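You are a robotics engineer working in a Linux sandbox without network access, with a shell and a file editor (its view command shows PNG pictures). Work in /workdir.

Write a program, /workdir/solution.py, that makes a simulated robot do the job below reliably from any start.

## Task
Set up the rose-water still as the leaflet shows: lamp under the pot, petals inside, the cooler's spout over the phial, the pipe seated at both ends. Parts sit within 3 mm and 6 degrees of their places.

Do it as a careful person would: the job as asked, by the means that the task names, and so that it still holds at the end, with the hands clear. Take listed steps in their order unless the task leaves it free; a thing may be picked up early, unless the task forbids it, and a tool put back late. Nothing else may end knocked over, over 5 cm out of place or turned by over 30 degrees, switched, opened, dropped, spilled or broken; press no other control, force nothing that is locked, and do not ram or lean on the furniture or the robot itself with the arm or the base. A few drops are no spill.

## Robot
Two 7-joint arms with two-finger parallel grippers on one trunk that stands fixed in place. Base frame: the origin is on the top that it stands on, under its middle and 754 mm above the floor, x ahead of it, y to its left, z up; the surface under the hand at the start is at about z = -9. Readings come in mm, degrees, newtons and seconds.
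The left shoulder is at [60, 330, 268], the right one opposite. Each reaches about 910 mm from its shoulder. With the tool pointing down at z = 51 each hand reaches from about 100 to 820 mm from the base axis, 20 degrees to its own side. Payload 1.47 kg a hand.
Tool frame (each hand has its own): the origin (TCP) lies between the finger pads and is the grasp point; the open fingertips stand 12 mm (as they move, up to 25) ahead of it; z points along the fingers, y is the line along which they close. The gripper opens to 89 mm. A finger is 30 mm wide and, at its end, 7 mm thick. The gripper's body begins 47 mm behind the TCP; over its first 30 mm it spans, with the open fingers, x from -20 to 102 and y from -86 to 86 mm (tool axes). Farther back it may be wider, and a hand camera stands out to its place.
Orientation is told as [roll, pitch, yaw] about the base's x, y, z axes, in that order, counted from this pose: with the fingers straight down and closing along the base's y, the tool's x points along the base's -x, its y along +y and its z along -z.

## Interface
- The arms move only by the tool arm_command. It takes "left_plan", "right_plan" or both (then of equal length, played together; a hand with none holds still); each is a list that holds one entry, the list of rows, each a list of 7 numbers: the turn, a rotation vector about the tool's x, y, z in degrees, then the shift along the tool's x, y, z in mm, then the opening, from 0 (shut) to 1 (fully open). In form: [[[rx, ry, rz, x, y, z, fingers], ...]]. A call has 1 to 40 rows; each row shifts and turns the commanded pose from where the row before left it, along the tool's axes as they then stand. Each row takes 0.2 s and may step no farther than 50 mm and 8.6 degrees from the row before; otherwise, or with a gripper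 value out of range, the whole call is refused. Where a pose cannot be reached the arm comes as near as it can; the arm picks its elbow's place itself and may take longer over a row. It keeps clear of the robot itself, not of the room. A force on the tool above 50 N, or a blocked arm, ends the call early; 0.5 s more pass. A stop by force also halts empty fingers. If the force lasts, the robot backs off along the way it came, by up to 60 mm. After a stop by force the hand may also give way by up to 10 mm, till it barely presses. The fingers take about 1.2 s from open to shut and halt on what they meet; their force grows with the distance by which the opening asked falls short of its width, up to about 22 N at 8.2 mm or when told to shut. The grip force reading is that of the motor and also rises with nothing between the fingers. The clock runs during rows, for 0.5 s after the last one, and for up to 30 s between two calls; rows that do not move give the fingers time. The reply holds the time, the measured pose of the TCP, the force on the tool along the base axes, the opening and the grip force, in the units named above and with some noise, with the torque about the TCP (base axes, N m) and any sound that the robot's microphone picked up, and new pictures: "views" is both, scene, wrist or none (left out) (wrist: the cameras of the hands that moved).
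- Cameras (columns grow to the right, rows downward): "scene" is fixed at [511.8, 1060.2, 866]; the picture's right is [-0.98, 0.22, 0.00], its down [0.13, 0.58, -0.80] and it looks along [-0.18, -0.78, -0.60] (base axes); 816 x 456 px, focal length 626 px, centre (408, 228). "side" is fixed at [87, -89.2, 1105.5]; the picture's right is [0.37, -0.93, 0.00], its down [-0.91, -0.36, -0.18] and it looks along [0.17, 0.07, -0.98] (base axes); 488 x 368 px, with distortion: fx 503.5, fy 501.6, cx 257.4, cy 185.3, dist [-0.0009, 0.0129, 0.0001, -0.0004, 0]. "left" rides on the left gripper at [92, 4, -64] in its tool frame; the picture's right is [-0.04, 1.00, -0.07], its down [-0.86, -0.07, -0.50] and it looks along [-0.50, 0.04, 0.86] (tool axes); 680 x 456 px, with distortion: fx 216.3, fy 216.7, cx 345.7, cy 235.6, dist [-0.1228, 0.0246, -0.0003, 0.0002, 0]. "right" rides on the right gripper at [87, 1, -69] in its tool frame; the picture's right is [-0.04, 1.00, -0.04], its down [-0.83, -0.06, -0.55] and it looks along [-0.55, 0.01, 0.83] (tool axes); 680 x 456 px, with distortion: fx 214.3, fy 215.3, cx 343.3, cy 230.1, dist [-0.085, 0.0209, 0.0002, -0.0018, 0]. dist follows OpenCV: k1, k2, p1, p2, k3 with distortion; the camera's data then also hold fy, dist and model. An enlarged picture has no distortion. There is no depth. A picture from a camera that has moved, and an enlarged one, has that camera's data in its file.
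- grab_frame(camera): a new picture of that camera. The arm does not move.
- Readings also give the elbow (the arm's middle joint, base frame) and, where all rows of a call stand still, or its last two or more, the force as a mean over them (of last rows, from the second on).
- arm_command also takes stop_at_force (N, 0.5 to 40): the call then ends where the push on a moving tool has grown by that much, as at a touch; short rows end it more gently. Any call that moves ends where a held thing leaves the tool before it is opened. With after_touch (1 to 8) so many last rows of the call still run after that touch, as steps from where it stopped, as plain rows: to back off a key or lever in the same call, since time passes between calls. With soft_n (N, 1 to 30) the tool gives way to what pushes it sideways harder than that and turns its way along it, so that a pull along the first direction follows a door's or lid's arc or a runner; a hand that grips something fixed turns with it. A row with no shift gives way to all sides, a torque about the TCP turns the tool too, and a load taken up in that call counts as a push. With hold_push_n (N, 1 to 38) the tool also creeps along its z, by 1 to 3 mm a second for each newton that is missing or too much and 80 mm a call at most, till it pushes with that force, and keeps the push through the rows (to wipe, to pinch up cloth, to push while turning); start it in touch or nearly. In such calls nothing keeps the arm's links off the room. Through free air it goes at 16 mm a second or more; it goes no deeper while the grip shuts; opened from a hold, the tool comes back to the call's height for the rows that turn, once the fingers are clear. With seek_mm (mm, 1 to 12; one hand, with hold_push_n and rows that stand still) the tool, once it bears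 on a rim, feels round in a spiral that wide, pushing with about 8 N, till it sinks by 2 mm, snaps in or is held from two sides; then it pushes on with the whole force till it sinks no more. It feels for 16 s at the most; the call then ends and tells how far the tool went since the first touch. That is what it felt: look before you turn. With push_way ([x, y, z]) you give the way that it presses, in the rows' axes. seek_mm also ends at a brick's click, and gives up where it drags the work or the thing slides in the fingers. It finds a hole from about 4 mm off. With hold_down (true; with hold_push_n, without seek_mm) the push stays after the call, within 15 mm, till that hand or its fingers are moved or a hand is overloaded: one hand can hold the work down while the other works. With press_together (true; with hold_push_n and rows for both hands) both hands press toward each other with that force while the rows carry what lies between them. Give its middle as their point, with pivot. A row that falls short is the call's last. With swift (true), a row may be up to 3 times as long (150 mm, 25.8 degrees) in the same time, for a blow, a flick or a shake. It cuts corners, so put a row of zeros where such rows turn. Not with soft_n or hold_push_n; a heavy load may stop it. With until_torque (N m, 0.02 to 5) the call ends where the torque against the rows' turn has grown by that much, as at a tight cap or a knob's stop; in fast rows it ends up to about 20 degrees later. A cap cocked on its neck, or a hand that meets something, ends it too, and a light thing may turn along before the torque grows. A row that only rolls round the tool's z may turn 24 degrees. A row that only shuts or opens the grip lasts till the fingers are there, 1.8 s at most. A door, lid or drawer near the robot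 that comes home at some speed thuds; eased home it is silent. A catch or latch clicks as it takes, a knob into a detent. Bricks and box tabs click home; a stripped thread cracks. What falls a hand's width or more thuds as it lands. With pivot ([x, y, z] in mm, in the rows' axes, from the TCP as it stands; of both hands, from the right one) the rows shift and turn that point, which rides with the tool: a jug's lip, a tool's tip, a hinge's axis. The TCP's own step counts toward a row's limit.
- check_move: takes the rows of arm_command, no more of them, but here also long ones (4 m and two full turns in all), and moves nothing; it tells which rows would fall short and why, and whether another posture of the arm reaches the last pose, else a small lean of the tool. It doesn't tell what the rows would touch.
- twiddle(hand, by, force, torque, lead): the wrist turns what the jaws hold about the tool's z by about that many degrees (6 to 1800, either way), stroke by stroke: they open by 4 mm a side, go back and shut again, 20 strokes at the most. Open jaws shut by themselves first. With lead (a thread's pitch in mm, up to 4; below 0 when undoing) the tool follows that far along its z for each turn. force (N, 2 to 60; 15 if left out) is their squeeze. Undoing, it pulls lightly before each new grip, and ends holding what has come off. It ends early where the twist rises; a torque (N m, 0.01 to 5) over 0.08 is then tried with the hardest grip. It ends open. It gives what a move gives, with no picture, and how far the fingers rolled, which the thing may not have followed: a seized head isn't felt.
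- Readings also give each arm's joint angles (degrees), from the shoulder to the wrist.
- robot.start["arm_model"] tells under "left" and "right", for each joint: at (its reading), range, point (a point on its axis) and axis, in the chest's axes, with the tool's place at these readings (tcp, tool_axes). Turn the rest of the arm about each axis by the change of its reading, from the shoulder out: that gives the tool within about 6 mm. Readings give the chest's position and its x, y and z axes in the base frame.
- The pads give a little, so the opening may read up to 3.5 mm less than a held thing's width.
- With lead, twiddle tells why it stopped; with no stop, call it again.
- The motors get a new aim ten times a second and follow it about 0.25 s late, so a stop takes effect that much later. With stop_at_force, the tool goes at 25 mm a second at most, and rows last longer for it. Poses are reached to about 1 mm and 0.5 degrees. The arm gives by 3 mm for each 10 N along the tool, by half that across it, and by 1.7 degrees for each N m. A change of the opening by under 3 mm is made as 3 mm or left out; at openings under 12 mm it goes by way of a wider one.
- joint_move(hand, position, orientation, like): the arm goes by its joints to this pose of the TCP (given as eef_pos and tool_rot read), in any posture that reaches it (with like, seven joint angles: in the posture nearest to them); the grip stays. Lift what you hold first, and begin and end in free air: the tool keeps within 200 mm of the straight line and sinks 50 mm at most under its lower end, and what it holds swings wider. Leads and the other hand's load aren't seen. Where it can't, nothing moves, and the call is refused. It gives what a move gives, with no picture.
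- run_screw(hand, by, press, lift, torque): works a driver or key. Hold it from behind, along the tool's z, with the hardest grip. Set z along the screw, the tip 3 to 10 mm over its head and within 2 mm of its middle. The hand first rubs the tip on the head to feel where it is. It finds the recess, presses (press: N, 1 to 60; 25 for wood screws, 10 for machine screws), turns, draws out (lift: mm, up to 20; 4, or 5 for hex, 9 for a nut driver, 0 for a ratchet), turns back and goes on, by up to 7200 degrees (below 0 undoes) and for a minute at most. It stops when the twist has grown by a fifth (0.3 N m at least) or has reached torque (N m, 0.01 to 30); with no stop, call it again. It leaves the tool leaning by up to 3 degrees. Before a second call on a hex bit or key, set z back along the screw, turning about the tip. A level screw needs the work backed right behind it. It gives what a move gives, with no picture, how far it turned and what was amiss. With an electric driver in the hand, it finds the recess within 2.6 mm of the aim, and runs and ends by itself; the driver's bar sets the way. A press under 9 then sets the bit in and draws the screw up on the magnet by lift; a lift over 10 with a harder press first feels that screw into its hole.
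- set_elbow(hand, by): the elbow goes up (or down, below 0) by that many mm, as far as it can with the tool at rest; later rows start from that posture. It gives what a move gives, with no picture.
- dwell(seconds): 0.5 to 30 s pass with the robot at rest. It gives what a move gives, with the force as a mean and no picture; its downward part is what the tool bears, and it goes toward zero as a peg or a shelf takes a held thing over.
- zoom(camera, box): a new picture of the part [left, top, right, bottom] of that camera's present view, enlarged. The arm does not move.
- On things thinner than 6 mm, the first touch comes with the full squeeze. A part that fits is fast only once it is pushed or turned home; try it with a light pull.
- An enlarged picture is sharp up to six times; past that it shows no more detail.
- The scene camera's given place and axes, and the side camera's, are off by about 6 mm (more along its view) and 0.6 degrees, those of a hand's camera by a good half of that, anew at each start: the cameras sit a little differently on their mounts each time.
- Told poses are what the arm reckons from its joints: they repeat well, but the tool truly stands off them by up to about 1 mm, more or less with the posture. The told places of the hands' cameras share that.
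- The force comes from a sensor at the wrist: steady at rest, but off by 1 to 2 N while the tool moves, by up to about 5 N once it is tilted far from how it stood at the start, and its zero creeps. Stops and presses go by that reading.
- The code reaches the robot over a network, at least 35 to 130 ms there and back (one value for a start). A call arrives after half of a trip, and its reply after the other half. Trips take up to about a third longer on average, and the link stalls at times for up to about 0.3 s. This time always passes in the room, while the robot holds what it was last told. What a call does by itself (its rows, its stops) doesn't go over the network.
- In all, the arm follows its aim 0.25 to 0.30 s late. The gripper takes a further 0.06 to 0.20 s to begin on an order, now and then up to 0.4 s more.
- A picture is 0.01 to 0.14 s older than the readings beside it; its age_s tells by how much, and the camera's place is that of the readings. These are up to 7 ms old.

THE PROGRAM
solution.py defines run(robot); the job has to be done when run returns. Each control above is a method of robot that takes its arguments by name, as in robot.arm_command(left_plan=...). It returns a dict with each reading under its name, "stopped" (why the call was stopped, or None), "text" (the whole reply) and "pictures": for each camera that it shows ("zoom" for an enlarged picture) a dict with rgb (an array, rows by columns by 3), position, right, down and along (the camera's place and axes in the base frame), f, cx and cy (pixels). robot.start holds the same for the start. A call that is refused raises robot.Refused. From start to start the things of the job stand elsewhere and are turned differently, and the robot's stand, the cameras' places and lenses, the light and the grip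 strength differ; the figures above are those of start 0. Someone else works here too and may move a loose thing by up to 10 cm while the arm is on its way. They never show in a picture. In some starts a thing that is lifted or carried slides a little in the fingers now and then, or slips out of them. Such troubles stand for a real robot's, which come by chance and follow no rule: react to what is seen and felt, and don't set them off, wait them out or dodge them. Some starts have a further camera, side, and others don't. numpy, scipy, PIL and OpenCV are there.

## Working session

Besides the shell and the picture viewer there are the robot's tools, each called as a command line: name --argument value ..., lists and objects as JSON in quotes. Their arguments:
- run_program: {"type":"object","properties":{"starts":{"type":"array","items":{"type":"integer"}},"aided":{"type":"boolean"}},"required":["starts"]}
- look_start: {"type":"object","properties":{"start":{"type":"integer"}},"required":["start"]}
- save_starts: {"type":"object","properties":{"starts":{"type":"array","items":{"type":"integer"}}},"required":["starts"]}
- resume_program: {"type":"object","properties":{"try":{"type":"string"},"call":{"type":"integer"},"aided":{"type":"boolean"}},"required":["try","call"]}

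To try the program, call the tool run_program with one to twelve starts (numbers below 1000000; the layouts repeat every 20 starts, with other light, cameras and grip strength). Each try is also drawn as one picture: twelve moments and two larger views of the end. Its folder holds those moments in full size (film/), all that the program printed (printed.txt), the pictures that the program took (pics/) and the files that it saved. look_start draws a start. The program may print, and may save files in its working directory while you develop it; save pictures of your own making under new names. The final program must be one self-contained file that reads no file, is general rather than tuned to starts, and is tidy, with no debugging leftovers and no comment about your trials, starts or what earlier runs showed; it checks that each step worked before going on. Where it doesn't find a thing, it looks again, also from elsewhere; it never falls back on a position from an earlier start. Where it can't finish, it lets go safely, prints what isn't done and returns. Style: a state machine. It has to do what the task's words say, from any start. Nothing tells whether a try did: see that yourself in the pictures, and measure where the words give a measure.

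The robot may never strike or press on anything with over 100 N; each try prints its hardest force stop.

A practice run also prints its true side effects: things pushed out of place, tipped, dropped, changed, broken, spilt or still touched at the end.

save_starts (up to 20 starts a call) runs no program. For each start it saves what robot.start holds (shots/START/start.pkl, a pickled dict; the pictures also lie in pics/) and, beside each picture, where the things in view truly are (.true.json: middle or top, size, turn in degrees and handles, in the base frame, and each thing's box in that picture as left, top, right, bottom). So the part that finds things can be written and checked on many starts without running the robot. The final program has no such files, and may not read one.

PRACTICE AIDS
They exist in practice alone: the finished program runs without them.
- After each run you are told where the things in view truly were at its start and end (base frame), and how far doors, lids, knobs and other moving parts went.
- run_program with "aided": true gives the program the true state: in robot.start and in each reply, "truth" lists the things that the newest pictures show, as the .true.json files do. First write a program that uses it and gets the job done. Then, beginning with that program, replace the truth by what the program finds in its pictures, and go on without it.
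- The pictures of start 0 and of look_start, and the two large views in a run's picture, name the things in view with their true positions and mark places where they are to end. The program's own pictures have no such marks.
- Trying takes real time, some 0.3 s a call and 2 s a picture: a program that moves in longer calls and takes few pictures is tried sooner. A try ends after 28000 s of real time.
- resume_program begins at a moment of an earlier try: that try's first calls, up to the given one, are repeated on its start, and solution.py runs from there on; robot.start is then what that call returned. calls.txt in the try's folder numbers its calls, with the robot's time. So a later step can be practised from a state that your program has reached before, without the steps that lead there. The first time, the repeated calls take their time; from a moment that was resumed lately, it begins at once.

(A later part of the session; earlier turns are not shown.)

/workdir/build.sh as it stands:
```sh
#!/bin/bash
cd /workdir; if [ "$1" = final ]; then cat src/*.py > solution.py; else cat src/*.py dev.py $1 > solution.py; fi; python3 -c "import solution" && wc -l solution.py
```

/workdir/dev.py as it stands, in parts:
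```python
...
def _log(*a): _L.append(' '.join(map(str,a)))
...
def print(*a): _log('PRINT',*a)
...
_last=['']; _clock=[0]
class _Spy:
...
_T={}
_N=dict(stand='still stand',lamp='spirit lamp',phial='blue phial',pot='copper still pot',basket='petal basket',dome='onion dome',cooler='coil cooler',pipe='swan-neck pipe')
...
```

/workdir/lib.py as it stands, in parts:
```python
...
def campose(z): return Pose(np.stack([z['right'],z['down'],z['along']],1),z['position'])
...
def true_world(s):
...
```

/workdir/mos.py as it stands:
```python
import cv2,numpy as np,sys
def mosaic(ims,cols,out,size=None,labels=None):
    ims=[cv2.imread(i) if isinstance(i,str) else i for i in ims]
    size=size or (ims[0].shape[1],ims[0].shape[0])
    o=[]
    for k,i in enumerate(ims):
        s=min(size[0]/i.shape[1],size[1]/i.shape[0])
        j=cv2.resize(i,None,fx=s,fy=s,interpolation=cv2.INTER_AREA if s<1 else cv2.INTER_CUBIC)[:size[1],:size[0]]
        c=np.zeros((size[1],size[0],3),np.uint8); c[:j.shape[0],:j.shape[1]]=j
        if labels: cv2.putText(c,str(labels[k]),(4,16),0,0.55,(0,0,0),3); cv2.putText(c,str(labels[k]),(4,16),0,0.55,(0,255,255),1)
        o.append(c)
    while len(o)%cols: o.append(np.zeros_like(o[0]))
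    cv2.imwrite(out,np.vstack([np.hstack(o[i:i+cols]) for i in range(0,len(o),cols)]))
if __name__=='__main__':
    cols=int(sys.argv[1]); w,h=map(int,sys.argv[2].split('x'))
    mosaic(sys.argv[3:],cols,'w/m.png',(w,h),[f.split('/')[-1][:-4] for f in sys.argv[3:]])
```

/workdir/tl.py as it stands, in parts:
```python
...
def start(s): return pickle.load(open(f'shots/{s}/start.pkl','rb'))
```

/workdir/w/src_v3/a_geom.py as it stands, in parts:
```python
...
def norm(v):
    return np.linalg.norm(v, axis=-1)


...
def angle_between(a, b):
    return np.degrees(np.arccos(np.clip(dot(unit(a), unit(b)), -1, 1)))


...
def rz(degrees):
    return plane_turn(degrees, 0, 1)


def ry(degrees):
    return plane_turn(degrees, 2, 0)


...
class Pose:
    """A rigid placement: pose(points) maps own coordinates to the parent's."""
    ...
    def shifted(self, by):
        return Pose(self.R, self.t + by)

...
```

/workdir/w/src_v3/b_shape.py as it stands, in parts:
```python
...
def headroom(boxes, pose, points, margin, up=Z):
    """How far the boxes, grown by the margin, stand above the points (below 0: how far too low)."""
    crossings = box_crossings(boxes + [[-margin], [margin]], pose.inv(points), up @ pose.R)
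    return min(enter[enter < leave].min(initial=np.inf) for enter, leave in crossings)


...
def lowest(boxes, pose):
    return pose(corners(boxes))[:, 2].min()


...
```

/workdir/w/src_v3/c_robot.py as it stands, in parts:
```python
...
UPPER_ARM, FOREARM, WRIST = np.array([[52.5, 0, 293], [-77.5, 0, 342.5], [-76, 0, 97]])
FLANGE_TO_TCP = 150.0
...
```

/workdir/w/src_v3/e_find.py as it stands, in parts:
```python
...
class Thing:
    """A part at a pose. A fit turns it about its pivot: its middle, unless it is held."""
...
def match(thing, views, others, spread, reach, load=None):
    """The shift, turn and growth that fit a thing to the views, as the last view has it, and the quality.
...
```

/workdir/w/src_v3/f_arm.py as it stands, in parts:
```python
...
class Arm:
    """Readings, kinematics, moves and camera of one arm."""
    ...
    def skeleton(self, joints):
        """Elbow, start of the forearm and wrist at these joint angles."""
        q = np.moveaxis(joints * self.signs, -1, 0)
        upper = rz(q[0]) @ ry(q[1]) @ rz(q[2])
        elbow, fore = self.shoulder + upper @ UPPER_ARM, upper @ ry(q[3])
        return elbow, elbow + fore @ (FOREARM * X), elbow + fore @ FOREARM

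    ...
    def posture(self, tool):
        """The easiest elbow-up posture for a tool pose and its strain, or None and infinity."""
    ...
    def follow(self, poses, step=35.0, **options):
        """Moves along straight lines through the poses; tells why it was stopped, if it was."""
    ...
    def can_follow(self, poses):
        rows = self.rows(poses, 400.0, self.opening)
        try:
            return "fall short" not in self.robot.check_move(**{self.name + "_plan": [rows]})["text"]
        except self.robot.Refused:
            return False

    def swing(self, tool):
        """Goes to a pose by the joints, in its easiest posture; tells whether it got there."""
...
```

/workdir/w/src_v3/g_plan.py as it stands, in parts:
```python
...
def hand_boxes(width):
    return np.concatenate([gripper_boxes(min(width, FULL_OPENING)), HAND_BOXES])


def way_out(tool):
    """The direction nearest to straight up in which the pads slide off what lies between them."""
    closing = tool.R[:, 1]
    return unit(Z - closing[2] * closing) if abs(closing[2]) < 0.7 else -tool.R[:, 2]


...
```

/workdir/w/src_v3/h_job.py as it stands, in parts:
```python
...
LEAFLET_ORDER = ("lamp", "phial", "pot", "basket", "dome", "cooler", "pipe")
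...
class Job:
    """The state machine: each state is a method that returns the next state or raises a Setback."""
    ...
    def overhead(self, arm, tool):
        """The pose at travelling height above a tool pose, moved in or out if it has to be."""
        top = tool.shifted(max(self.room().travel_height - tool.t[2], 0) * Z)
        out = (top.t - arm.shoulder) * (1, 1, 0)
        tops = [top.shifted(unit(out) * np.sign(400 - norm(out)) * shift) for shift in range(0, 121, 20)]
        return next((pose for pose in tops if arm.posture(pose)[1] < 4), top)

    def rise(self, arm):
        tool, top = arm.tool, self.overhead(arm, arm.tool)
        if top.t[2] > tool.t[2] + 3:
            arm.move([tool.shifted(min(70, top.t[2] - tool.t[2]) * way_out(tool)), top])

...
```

View /workdir/w/sheet.png

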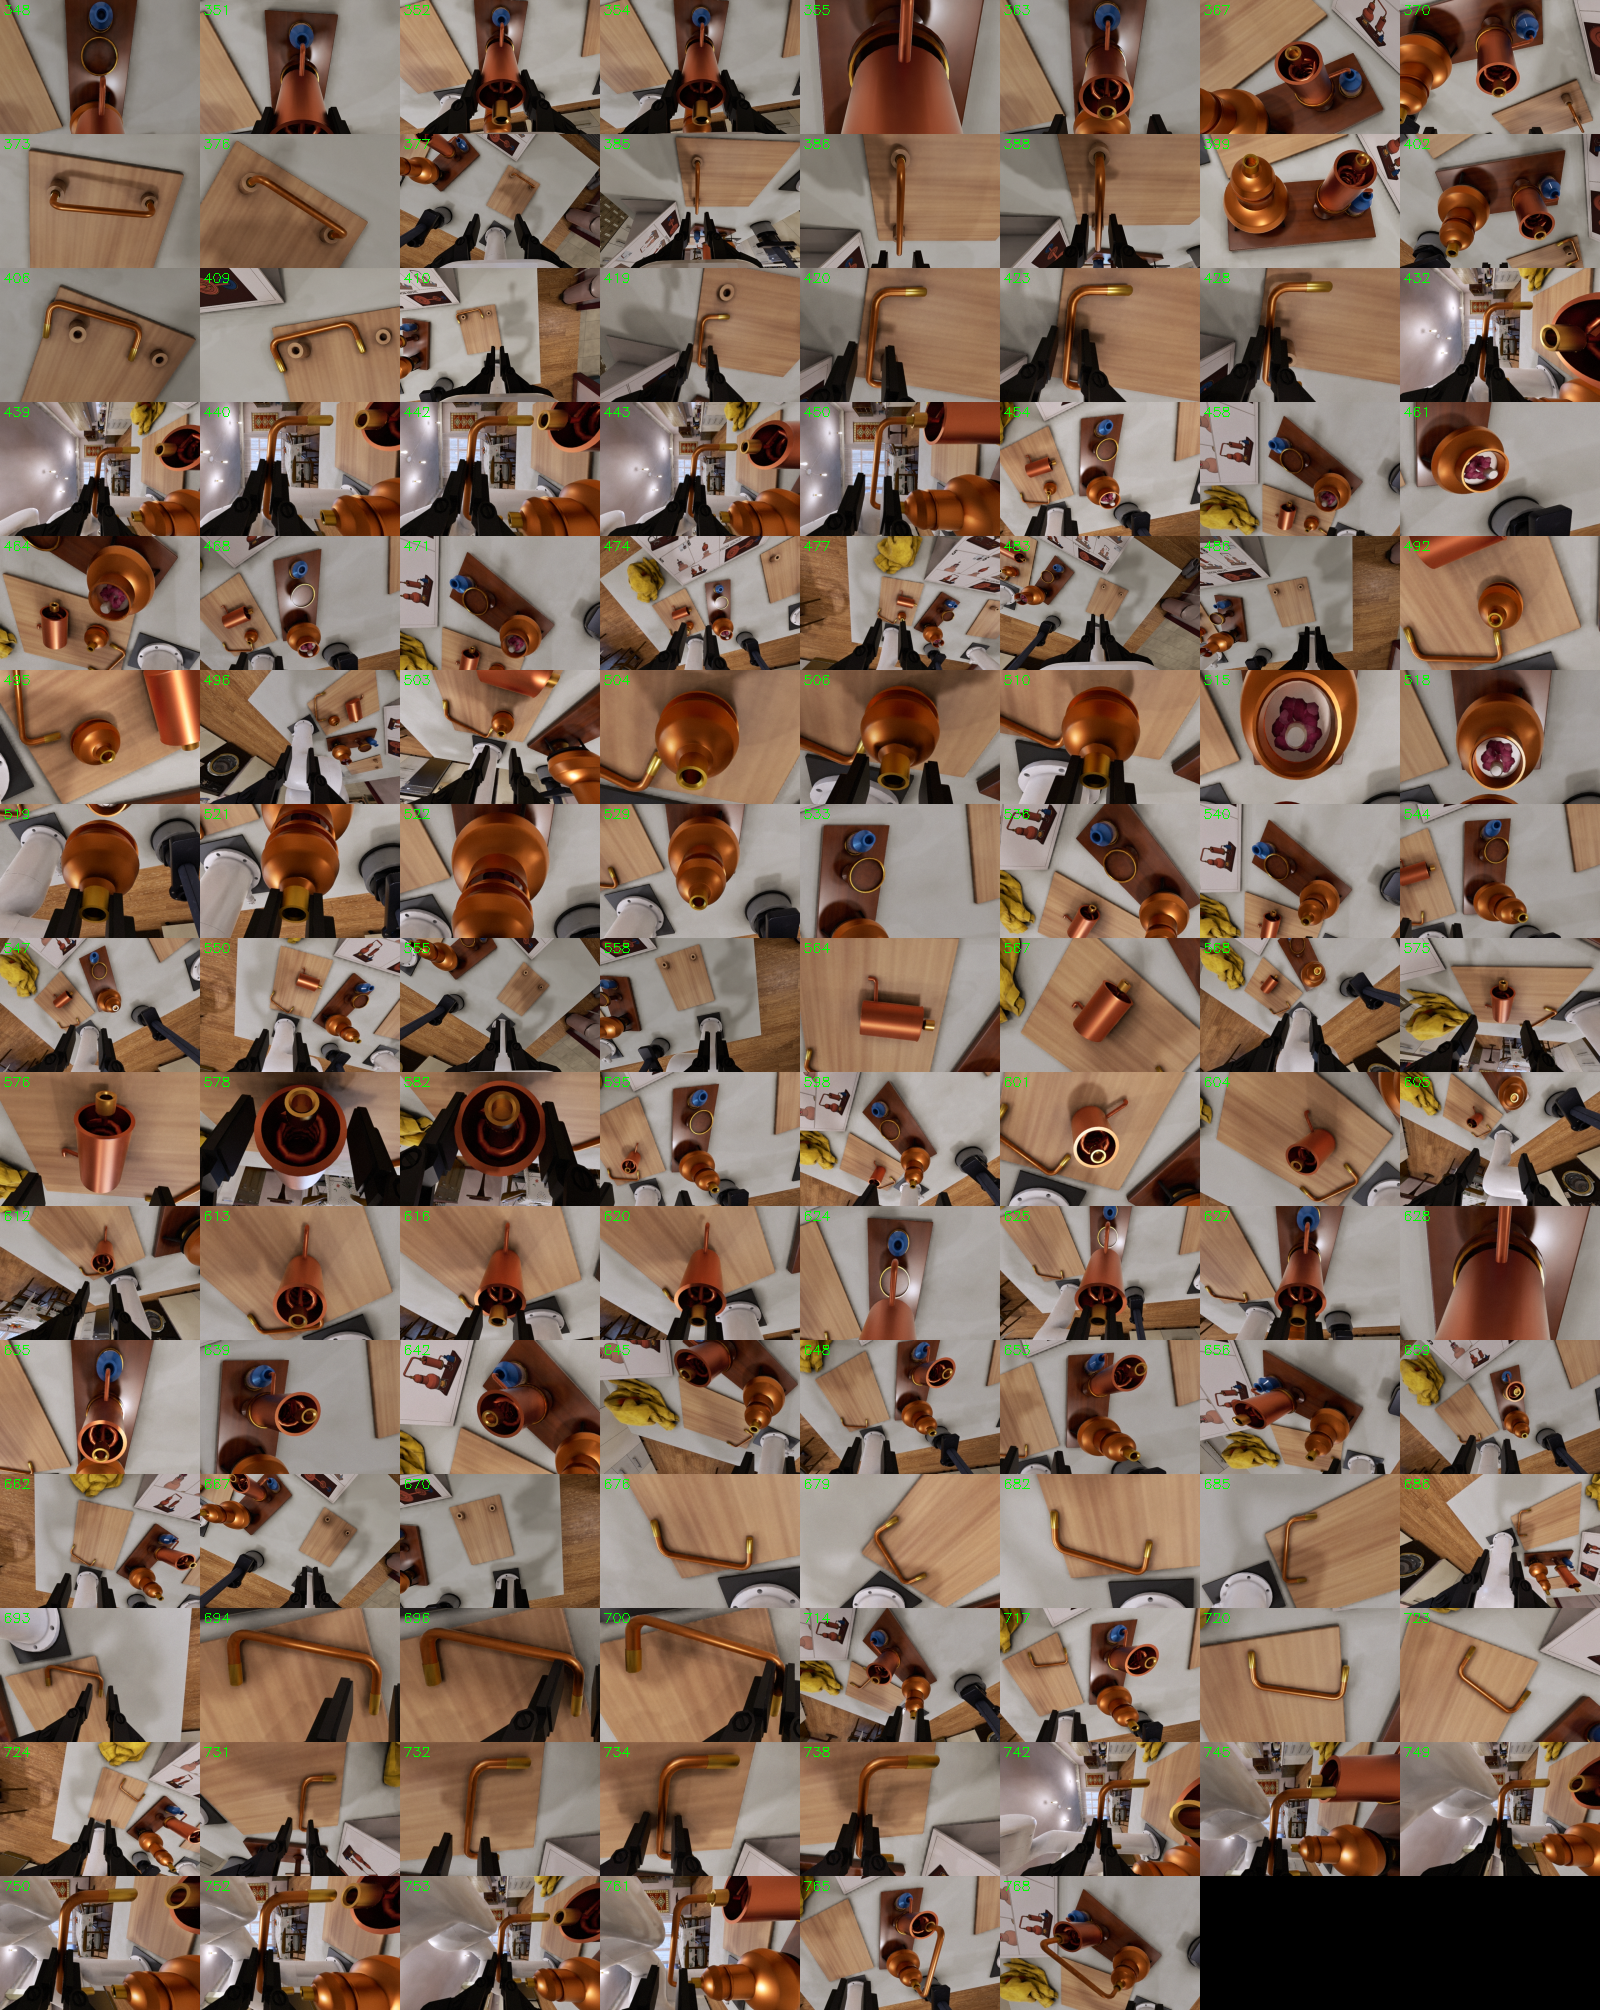

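```bash
cd /workdir; d=runs/046_start42895; grep -n zoom $d/calls.txt | wc -l; ls $d/pics/*_zoom.png | wc -l; python3 - <<'E'
import glob,json
d='/workdir/runs/046_start42895'
P=sorted(glob.glob(d+'/pics/*_zoom.json')); L=[l.strip() for l in open(d+'/calls.txt')]; Zs=[i for i,l in enumerate(L) if 'zoom' in l]
for p,i in zip(P,Zs):
    n=int(p.split('/')[-1][:3])
    if n in(443,450,454,458,753,761,765,768):
        j=json.load(open(p)); print(n,L[i],{k:[round(x,2) for x in j[k]] for k in('position','right','along')},'| next:',L[i+1:i+5] if n in(450,761) else '')
E
cat src/c_robot.py
```

```text
211
211
443 406 552.9 s zoom {'position': [310.7, -17.0, 247.6], 'right': [-0.0, 0.04, -1.0], 'along': [-0.1, 0.99, 0.04]} | next: 
450 413 562.3 s zoom {'position': [295.4, -53.7, 225.3], 'right': [-0.0, 0.05, -1.0], 'along': [-0.11, 0.99, 0.05]} | next: ['414 563.4 s arm_command', '415 565.8 s joint_move', '416 566.9 s dwell', '417 566.9 s zoom']
454 417 566.9 s zoom {'position': [377.6, 192.2, 397.4], 'right': [-0.33, -0.94, -0.06], 'along': [-0.39, 0.19, -0.9]} | next: 
458 420 569.7 s zoom {'position': [179.6, -7.3, 395.2], 'right': [-0.91, -0.4, -0.06], 'along': [-0.13, 0.44, -0.89]} | next: 
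753 705 1026.0 s zoom {'position': [318.5, -3.2, 249.2], 'right': [-0.03, 0.04, -1.0], 'along': [-0.27, 0.96, 0.04]} | next: 
761 712 1035.4 s zoom {'position': [305.4, -57.8, 238.0], 'right': [-0.03, -0.02, -1.0], 'along': [-0.27, 0.96, -0.01]} | next: ['713 1036.5 s arm_command', '714 1039.6 s joint_move', '715 1040.7 s dwell', '716 1040.7 s zoom']
765 716 1040.7 s zoom {'position': [377.5, 193.3, 397.3], 'right': [-0.32, -0.94, -0.06], 'along': [-0.39, 0.19, -0.9]} | next: 
768 719 1043.5 s zoom {'position': [179.9, -6.9, 394.9], 'right': [-0.91, -0.41, -0.06], 'along': [-0.13, 0.44, -0.89]} | next: 


# ---------------------------------------------------------------- the robot's build

FULL_OPENING = 89.0
PAD_HALF_WIDTH, PAD_THICKNESS = 15.0, 7.0
UPPER_ARM, FOREARM, WRIST = np.array([[52.5, 0, 293], [-77.5, 0, 342.5], [-76, 0, 97]])
FLANGE_TO_TCP = 150.0
HAND_BOXES = np.array([((-40, -52, -250), (40, 52, -70)), ((-56, -19, -122), (-30, 19, -79)),
                       ((70, -32, -100), (117, 32, -52)), ((30, -25, -150), (105, 25, -85))], float)


def tip_reach(width):
    """How far the fingertips stand ahead of the TCP at this opening (parallelogram linkage)."""
    return np.sqrt(55.0 ** 2 - (width / 2 - 9) ** 2) - 30.0


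def gripper_boxes(width):
    """Boxes (low, high) in the tool frame round the pads, their links and the palm."""
    y, tip = width / 2, tip_reach(width)
    finger = np.array([((-15, y, tip - 39), (15, y + 7.2, tip)),
                       ((-11, y + 7, tip - 42), (11, y + 14, tip - 9)),
                       ((-15, y + 2, tip - 54), (15, y + 20, tip - 37)),
                       ((-15, 13, -60), (15, y + 19, tip - 46)),
                       ((-9, y + 15, tip - 90), (9, y + 33, tip - 45)),
                       ((-9, y + 30, tip - 90), (9, min(y + 54, 86), tip - 54))])
    mirrored = finger * (1, 0, 1) - finger[:, ::-1] * Y
    return np.concatenate([finger, mirrored, [((-26, -53, -200), (26, 53, -46))]])


def pads_shape(width):
    """The edges of the two pads that the hand's camera sees against the room."""
    shape, tip = Shape(0.8), tip_reach(width)
    for side in (1, -1):
        inner, outer = side * width / 2, side * (width / 2 + PAD_THICKNESS)
        for a, b in (((-15, inner, tip - 5), (-15, inner, tip - 30)), ((-11, inner, tip), (11, inner, tip)),
                     ((13.8, inner, tip - 1.2), (13.8, outer, tip - 1.2)),
                     ((15, outer, tip - 4), (15, outer, tip - 12))):
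            shape.line(a, b, X, X)
    return shape
```

View /workdir/runs/046_start42895/film.png

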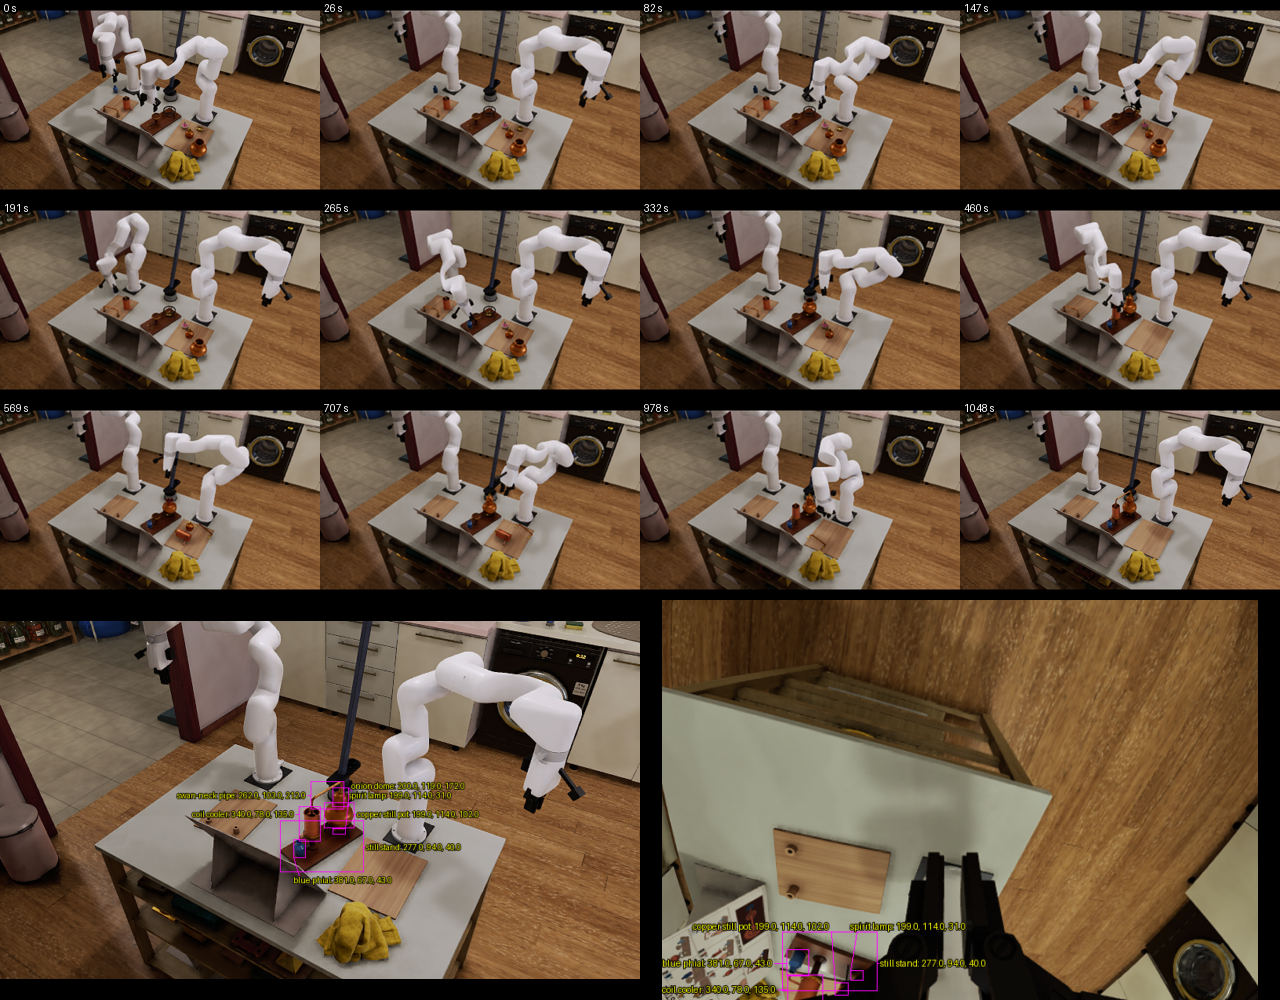

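```bash
cd /workdir && grep -n "def true_world" -A12 lib.py; cat > w/tswing.py <<'E'
import sys; sys.path.insert(0,'.')
from lib import *
def fk(a,j):
    q=j*a.signs; e,_,w=a.skeleton(j); H=rz(q[0])@ry(q[1])@rz(q[2])@ry(q[3])@rz(q[4])@ry(q[5]); R=H@rz(q[6]+180)
    return Pose(R,w+H@WRIST+FLANGE_TO_TCP*R[:,2])
def sweep(a,t0,t1,pts,w,show=False):
    j0,j1=a.posture(t0)[0],a.posture(t1)[0]
    if j0 is None or j1 is None: return np.nan
    o=[]
    for s in np.linspace(0,1,21):
        t=fk(a,j0+s*(j1-j0)); o.append(headroom(hand_boxes(w),t,pts,0))
        if show and round(s*20)%2==0: print(f'{s:.1f}',t.t.round(),f'lean {angle_between(t.R[:,2],-Z):.0f} lowest {lowest(hand_boxes(w),t):.0f} headroom {o[-1]:.0f}')
    return min(o)
if __name__=='__main__':
    arms,K,W,T=true_world(15); a=arms[0]; st=W['stand'].pose
    pts=np.vstack([Thing(K[n],st@Pose(t=K[n].seat)).points for n in LEAFLET_ORDER]); top=pts[:,2].max(); print('top',top)
    tool=lambda n:campose(json.load(open(f'runs/046_start42895/pics/{n}_zoom.json')))@a.told_mount.inv
    for n0,n1 in((450,454),(761,765)):
        t0,t1=tool(n0),tool(n1); t0=t0.shifted((top+85-t0.t[2])*Z); print(n0,t0.t,a.posture(t0),sweep(a,t0,t1,pts,18,True))
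E
python3 w/tswing.py
```

```text
43:def true_world(s):
44-    from tl import truth,start
45-    T=truth(s)
46-    if len([n for n in NAMES if NAMES[n] in T])<8:
47-        T2=truth(s+20); T={**T2,**T}
48-    r=FakeRobot(); r.start=start(s); arms=[Arm(r,h) for h in('left','right')]
49-    K={k.name:k.scaled(true_scale(T)) for k in still_kinds()}
50-    return arms,K,{n:Thing(K[n],true_pose(T,n)) for n in NAMES if NAMES[n] in T},T
top 244.25
0.0 [238.  35. 329.] lean 94 lowest 258 headroom inf
0.1 [262.  66. 329.] lean 86 lowest 268 headroom 108
0.2 [279.  97. 328.] lean 77 lowest 273 headroom 67
0.3 [289. 125. 325.] lean 68 lowest 278 headroom 58
0.4 [294. 149. 323.] lean 58 lowest 285 headroom 50
0.5 [297. 170. 320.] lean 49 lowest 288 headroom 68
0.6 [297. 186. 319.] lean 40 lowest 286 headroom 110
0.7 [297. 199. 319.] lean 31 lowest 287 headroom 160
0.8 [297. 209. 322.] lean 22 lowest 290 headroom 235
0.9 [298. 217. 326.] lean 13 lowest 297 headroom 354
1.0 [301. 224. 333.] lean 5 lowest 306 headroom inf
450 [238.51  34.61 329.25] (array([ 86.48,  29.63,  -2.67,  94.12, -44.36, 141.62,  54.  ]), np.float64(0.5839628399001524)) 49.77759355305987
0.0 [235.  20. 329.] lean 91 lowest 265 headroom inf
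0.1 [260.  50. 333.] lean 82 lowest 274 headroom inf
0.2 [278.  80. 335.] lean 74 lowest 283 headroom 75
0.3 [290. 109. 336.] lean 65 lowest 291 headroom 81
0.4 [297. 135. 335.] lean 56 lowest 300 headroom 77
0.5 [300. 157. 333.] lean 47 lowest 301 headroom 74
0.6 [301. 176. 332.] lean 38 lowest 299 headroom 105
0.7 [300. 192. 330.] lean 30 lowest 298 headroom 172
0.8 [299. 205. 330.] lean 21 lowest 299 headroom 243
0.9 [299. 215. 331.] lean 12 lowest 302 headroom 366
1.0 [301. 225. 333.] lean 5 lowest 306 headroom inf
761 [235.05  20.38 329.25] (array([ 81.73,  35.25,  -1.21,  81.93, -38.63, 147.06,  56.  ]), np.float64(0.49269055370685727)) 73.70583712842158
```

```bash
cd /workdir && cat > probe.py <<'E'


def run(robot):
    try:
        robot.start['pictures']={n:robot.grab_frame(camera=n)['pictures'][n] for n in ('left','right')}
        spy=_Spy(robot); a=Arm(spy,'left'); spy.grab_frame(camera='scene')
        _log('joints',a.joints,a.tool.t,a.tool.R.tolist(),a.width,a.posture(a.tool))
        for n in ('pot','dome','cooler','pipe'): _log(n,_T[_N[n]]['centre'],_T[_N[n]]['tilt'])
        J=Job(spy); J.arms[0]=a; J.table=-5; J.things={'pipe':Thing(J.kinds['pipe'],Pose(rz(-14),np.array([260,98,179.])))}
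        _log('top',J.overhead(a,a.tool).t); J.rise(a); spy.grab_frame(camera='scene'); _log('joints',a.joints)
        z=dict(position=[377.6,192.2,397.4],right=RIGHT,down=DOWN,along=ALONG)
        t=Pose(np.stack([z['right'],z['down'],z['along']],1),np.array(z['position']))@a.told_mount.inv
        a.swing(t); spy.grab_frame(camera='scene')
    except Exception: _log('CRASH',_tb.format_exc())
    open('log.txt','w').write('\n'.join(_L)+'\n')
E
python3 - <<'E' >> probe.py
import json; j=json.load(open('/workdir/runs/046_start42895/pics/454_zoom.json')); print('RIGHT,DOWN,ALONG=',j['right'],',',j['down'],',',j['along'])
E
./build.sh probe.py
```

```text
1994 solution.py
```

resume_program --try "046_start42895" --call 413 --aided true

```text
start 42895: the program ran to its end; ended at 567 s after 8 calls; force stops 0; side effects: still pipe was dropped, not set down; picture: runs/047_start42895/film.png
truly, at the start (base frame, mm): still stand middle [277.0, 94.0, 40.0], turned -14.0 degrees; spirit lamp middle [201.0, 363.0, 22.0], turned -128.0 degrees; blue phial middle [187.0, -422.0, 26.0], turned -176.0 degrees; copper still pot middle [388.0, 444.0, 53.0], turned -61.0 degrees; petal basket middle [244.0, 268.0, 35.0], turned 88.0 degrees; onion dome middle [297.0, 332.0, 36.0], turned 144.0 degrees; coil cooler middle [302.0, -186.0, 59.0], turned 84.0 degrees; swan-neck pipe middle [414.0, -261.0, 37.0], turned -85.0 degrees; still leaflet middle [570.0, 34.0, 126.0], turned -88.0 degrees; pipe board middle [329.0, -268.0, 13.0], turned -85.0 degrees; pot board middle [301.0, 339.0, -1.0], turned -87.0 degrees; small yellow t-shirt middle [557.0, 404.0, 27.0], its own corners (two of the hem, then the upper outer ends) [[636.0, 412.0, -3.0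], [564.0, 401.0, -3.0], [504.0, 501.0, -4.0], [615.0, 329.0, -4.0]], the middle of its top edge [473.0, 423.0, 0.0], 20% lying open
truly, at the end (base frame, mm): still stand middle [277.0, 94.0, 40.0], turned -14.0 degrees; spirit lamp middle [199.0, 114.0, 31.0], turned 127.0 degrees; blue phial middle [381.0, 67.0, 43.0], turned -162.0 degrees; copper still pot middle [199.0, 114.0, 102.0], turned -135.0 degrees; petal basket middle [200.0, 114.0, 139.0], turned 59.0 degrees; onion dome middle [433.0, 586.0, 19.0], turned 69.0 degrees; coil cooler middle [331.0, 263.0, 24.0], turned 4.0 degrees; swan-neck pipe middle [208.0, 269.0, 8.0], turned 21.0 degrees; pot board middle [301.0, 340.0, -1.0], turned -87.0 degrees; still leaflet middle [570.0, 34.0, 126.0], turned -88.0 degrees; small yellow t-shirt middle [557.0, 404.0, 27.0], its own corners (two of the hem, then the upper outer ends) [[636.0, 412.0, -3.0], [564.0, 401.0, -3.0], [504.0, 501.0, -4.0], [615.0, 329.0, -4.0]], the middle of its top edge [473.0, 423.0, 0.0], 20% lying open
```

```bash
cd /workdir && cp w/final_v3.py solution.py; cat runs/047*/log.txt | cut -c1-400
```

```text
joints [106.6  35.3 -27.1 102.5 -33.8 120.2  47.5] [246.1  37.6 233.9] [[0.905618389698625, -0.09962163465983254, 0.4122267120740389], [-0.4127140776788035, 0.016633092959383533, 0.9107087516348678], [-0.09758289975914952, -0.9948863604082165, -0.026052016203903072]] 17.6 (array([ 86.05,  32.53,  -2.48, 101.01, -39.11, 126.82,  56.  ]), np.float64(0.5073983479629172))
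pot [199.0, 114.0, 102.0] 1
dome [199.0, 114.0, 173.0] 1
cooler [341.0, 78.0, 135.0] 0
pipe [261.0, 98.0, 212.0] 0
top [246.1   37.6  329.07]
  follow l 2 -> [246.1  37.7 233.9] err [  0.     0.1  -95.17] 0.1d w 17.6 F [ 2.9 -1.3  0.5] 
joints [106.6  35.3 -27.1 102.5 -33.8 120.2  47.5]
  SOUND thud, thud
  TRUTH onion dome [199.0, 114.0, 173.0] -> [370.0, 536.0, 21.0] yaw -168.0 tilt 111 size [56.0, 56.0, 65.0]
  TRUTH coil cooler [341.0, 78.0, 135.0] -> [331.0, 263.0, 24.0] yaw 4.0 tilt 89 size [90.0, 55.0, 112.0]
  TRUTH swan-neck pipe [261.0, 98.0, 212.0] -> [208.0, 269.0, 8.0] yaw 21.0 tilt 90 size [138.0, 10.0, 68.0]
  TRUTH onion dome [370.0, 536.0, 21.0] -> [433.0, 581.0, 20.0] yaw 70.0 tilt 109 size [56.0, 56.0, 65.0]
  swing l [308. 225. 328.]  [ 23. -46.  -0. 139.  -0.  82.  -0.]
  TRUTH onion dome [433.0, 581.0, 20.0] -> [433.0, 585.0, 19.0] yaw 69.0 tilt 113 size [56.0, 56.0, 65.0]
```

```bash
cd /workdir && python3 - <<'E'
import glob,re,numpy as np,collections
C=collections.defaultdict(list)
for f in sorted(glob.glob('runs/0[2-4]*/log.txt')):
    if int(f[5:8])<24: continue
    st=''; L=open(f).read().split('\n')
    for i,l in enumerate(L):
        if l.startswith('=='): st=l.split()[1]
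        m=re.match(r'  follow (\w) (\d+) -> \[(.*?)\] err \[(.*?)\] ([\d.]+)d w \S+ F \[.*?\] ?(.*)',l)
        if m and not m[6].strip():
            e=np.array(m[4].split(),float)
            if np.linalg.norm(e)>5 or float(m[5])>4: C[st,min(int(m[2]),3)].append(f'{f[5:-8]}:{i+1} {e.round()} next={L[i+1].split()[0]}')
for k,v in C.items(): print(k,len(v),v[:4])
E
cat > probe.py <<'E'


def run(robot):
    try:
        robot.start['pictures']={n:robot.grab_frame(camera=n)['pictures'][n] for n in ('left','right')}
        spy=_Spy(robot); a=Arm(spy,'left'); t=a.tool
        for name,d in (('back',70*way_out(t)),('back10',10*way_out(t)),('up',95*Z),('up150',150*Z),('+x',40*X),('-x',-40*X),('+x up',40*X+95*Z)):
            _log(name,a.can_follow([t.shifted(d)]))
        a.follow([t.shifted(70*way_out(t))]); _log(_last[0][:500])
        a.follow([t.shifted(95*Z)]); _log(_last[0][:300])
    except Exception: _log('CRASH',_tb.format_exc())
    open('log.txt','w').write('\n'.join(_L)+'\n')
E
./build.sh probe.py
```

```text
('INSPECT', 2) 3 ['043_start402:848 [  0.  -0. -93.] next=swing', '043_start409:292 [  8.  17. -29.] next=swing', '043_start409:385 [   0.    0. -118.] next=swing']
('LOCATE', 2) 2 ['043_start409:161 [ -0.   1. -72.] next=swing', '043_start409:522 [ -0.   0. -21.] next=swing']
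('RECOVER', 2) 2 ['043_start409:290 [  8.  17. -33.] next===', '043_start409:383 [   0.    0. -118.] next===']
('CARRY', 1) 1 ['043_start409:377 [  0.   1. -40.] next=follow']
('SEAT', 1) 1 ['043_start409:516 [  0.   0. -14.] next===']
('CARRY', 3) 4 ['043_start419:1300 [4. 1. 9.] next=TRUTH', '043_start419:1302 [-4. -1. -7.] next=PRINT', '043_start419:1311 [3. 0. 9.] next=TRUTH', '043_start419:1313 [-2. -1. -7.] next=PRINT']
('', 2) 1 ['047_start42895:7 [  0.   0. -95.] next=joints']
1990 solution.py
```

resume_program --try "046_start42895" --call 413 --aided true

```text
start 42895: the program ran to its end; ended at 564 s after 11 calls; force stops 0; side effects: none; picture: runs/048_start42895/film.png
truly, at the start (base frame, mm): still stand middle [277.0, 94.0, 40.0], turned -14.0 degrees; spirit lamp middle [201.0, 363.0, 22.0], turned -128.0 degrees; blue phial middle [187.0, -422.0, 26.0], turned -176.0 degrees; copper still pot middle [388.0, 444.0, 53.0], turned -61.0 degrees; petal basket middle [244.0, 268.0, 35.0], turned 88.0 degrees; onion dome middle [297.0, 332.0, 36.0], turned 144.0 degrees; coil cooler middle [302.0, -186.0, 59.0], turned 84.0 degrees; swan-neck pipe middle [414.0, -261.0, 37.0], turned -85.0 degrees; still leaflet middle [570.0, 34.0, 126.0], turned -88.0 degrees; pipe board middle [329.0, -268.0, 13.0], turned -85.0 degrees; pot board middle [301.0, 339.0, -1.0], turned -87.0 degrees; small yellow t-shirt middle [557.0, 404.0, 27.0], its own corners (two of the hem, then the upper outer ends) [[636.0, 412.0, -3.0], [564.0, 401.0, -3.0], [504.0, 501.0, -4.0], [615.0, 329.0, -4.0]], the middle of its top edge [473.0, 423.0, 0.0], 20% lying open
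truly, at the end (base frame, mm): still stand middle [277.0, 94.0, 40.0], turned -14.0 degrees; spirit lamp middle [199.0, 114.0, 31.0], turned 127.0 degrees; blue phial middle [381.0, 67.0, 43.0], turned -162.0 degrees; copper still pot middle [199.0, 114.0, 102.0], turned -135.0 degrees; onion dome middle [199.0, 114.0, 173.0], turned 85.0 degrees; coil cooler middle [341.0, 78.0, 135.0], turned -14.0 degrees; swan-neck pipe middle [261.0, 98.0, 212.0], turned -14.0 degrees; still leaflet middle [570.0, 34.0, 126.0], turned -88.0 degrees; pot board middle [301.0, 339.0, -1.0], turned -87.0 degrees; pipe board middle [329.0, -268.0, 13.0], turned -85.0 degrees
```

```bash
cd /workdir && cp w/final_v3.py solution.py; cat runs/048*/log.txt | cut -c1-420
```

```text
  cannot follow 1 [217.14 -25.95 235.52] left hand would fall short: row 1 (row 1: the arm would meet the other arm; short by 70.0 mm and 0.0 degrees; no clear posture reaches the last pose from here; it does with the tool turned by [17.0, -8.0, -23.0] degrees about the base axes)
back False
  cannot follow 1 [241.88  28.69 233.96] left hand would fall short: row 1 (row 1: the arm would meet the other arm; short by 10.0 mm and 0.0 degrees; no clear posture reaches the last pose from here; it does with the tool turned by [14.0, -6.0, -1.0] degrees about the base axes)
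back10 False
  cannot follow 1 [246.   37.8 328.7] left hand would fall short: row 1 (row 1: the arm would meet the other arm; short by 95.0 mm and 0.0 degrees; no clear posture reaches the last pose from here; it does with the tool turned by [9.0, -4.0, -12.0] degrees about the base axes)
up False
  cannot follow 1 [246.   37.8 383.7] left hand would fall short: row 1 (row 1: the arm would meet the other arm; short by 150.0 mm and 0.0 degrees; no clear posture reaches the last pose from here; it does with the tool turned by [9.0, -4.0, -12.0] degrees about the base axes)
up150 False
+x True
  cannot follow 1 [206.   37.8 233.7] left hand would fall short: row 1 (row 1: the arm would meet the other arm; short by 40.0 mm and 0.0 degrees; no clear posture reaches the last pose from here; it does with the tool turned by [14.0, -6.0, -1.0] degrees about the base axes)
-x False
+x up True
  follow l 1 -> [246.   37.9 233.7] err [28.86 63.85 -1.82] 0.0d w 17.6 F [ 2.9 -1.2  0.5] 
clock: 563.5
left_eef_pos: [246.0, 37.9, 233.7]
left_tool_rot: [-88.5, -5.6, 155.5]
left_force: [2.9, -1.2, 0.5]
left_wrist_torque: [0.0, 0.04, 0.49]
left_width: 17.6
left_grip_force: 0.1
left_joint angles: [106.6, 35.3, -27.1, 102.5, -33.8, 120.2, 47.5]
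left_elbow: [23.9, 124.0, 479.9]
left hand out of reach, approached as far as the arm can: row 1 (row 1: the arm would meet the other arm; short by 23.0 mm and 0.0 degrees)
right_eef_pos: [184.3, -710.0, 397.3]
right_tool_rot: [0.0, 0.0, 108.1]

  follow l 1 -> [246.   37.9 233.6] err [  0.    0.1 -95.1] 0.1d w 17.6 F [ 2.9 -1.3  0.4] 
clock: 564.3
left_eef_pos: [246.0, 37.9, 233.6]
left_tool_rot: [-88.6, -5.6, 155.5]
left_force: [2.9, -1.3, 0.4]
left_wrist_torque: [0.0, 0.04, 0.49]
left_width: 17.6
left_grip_force: 0.1
left_joint angles: [106.6, 35.3, -27.1, 102.5, -33.8, 120.2, 47.5]
left_elbow: [23.9, 124.0, 479.9]
left hand ou
```

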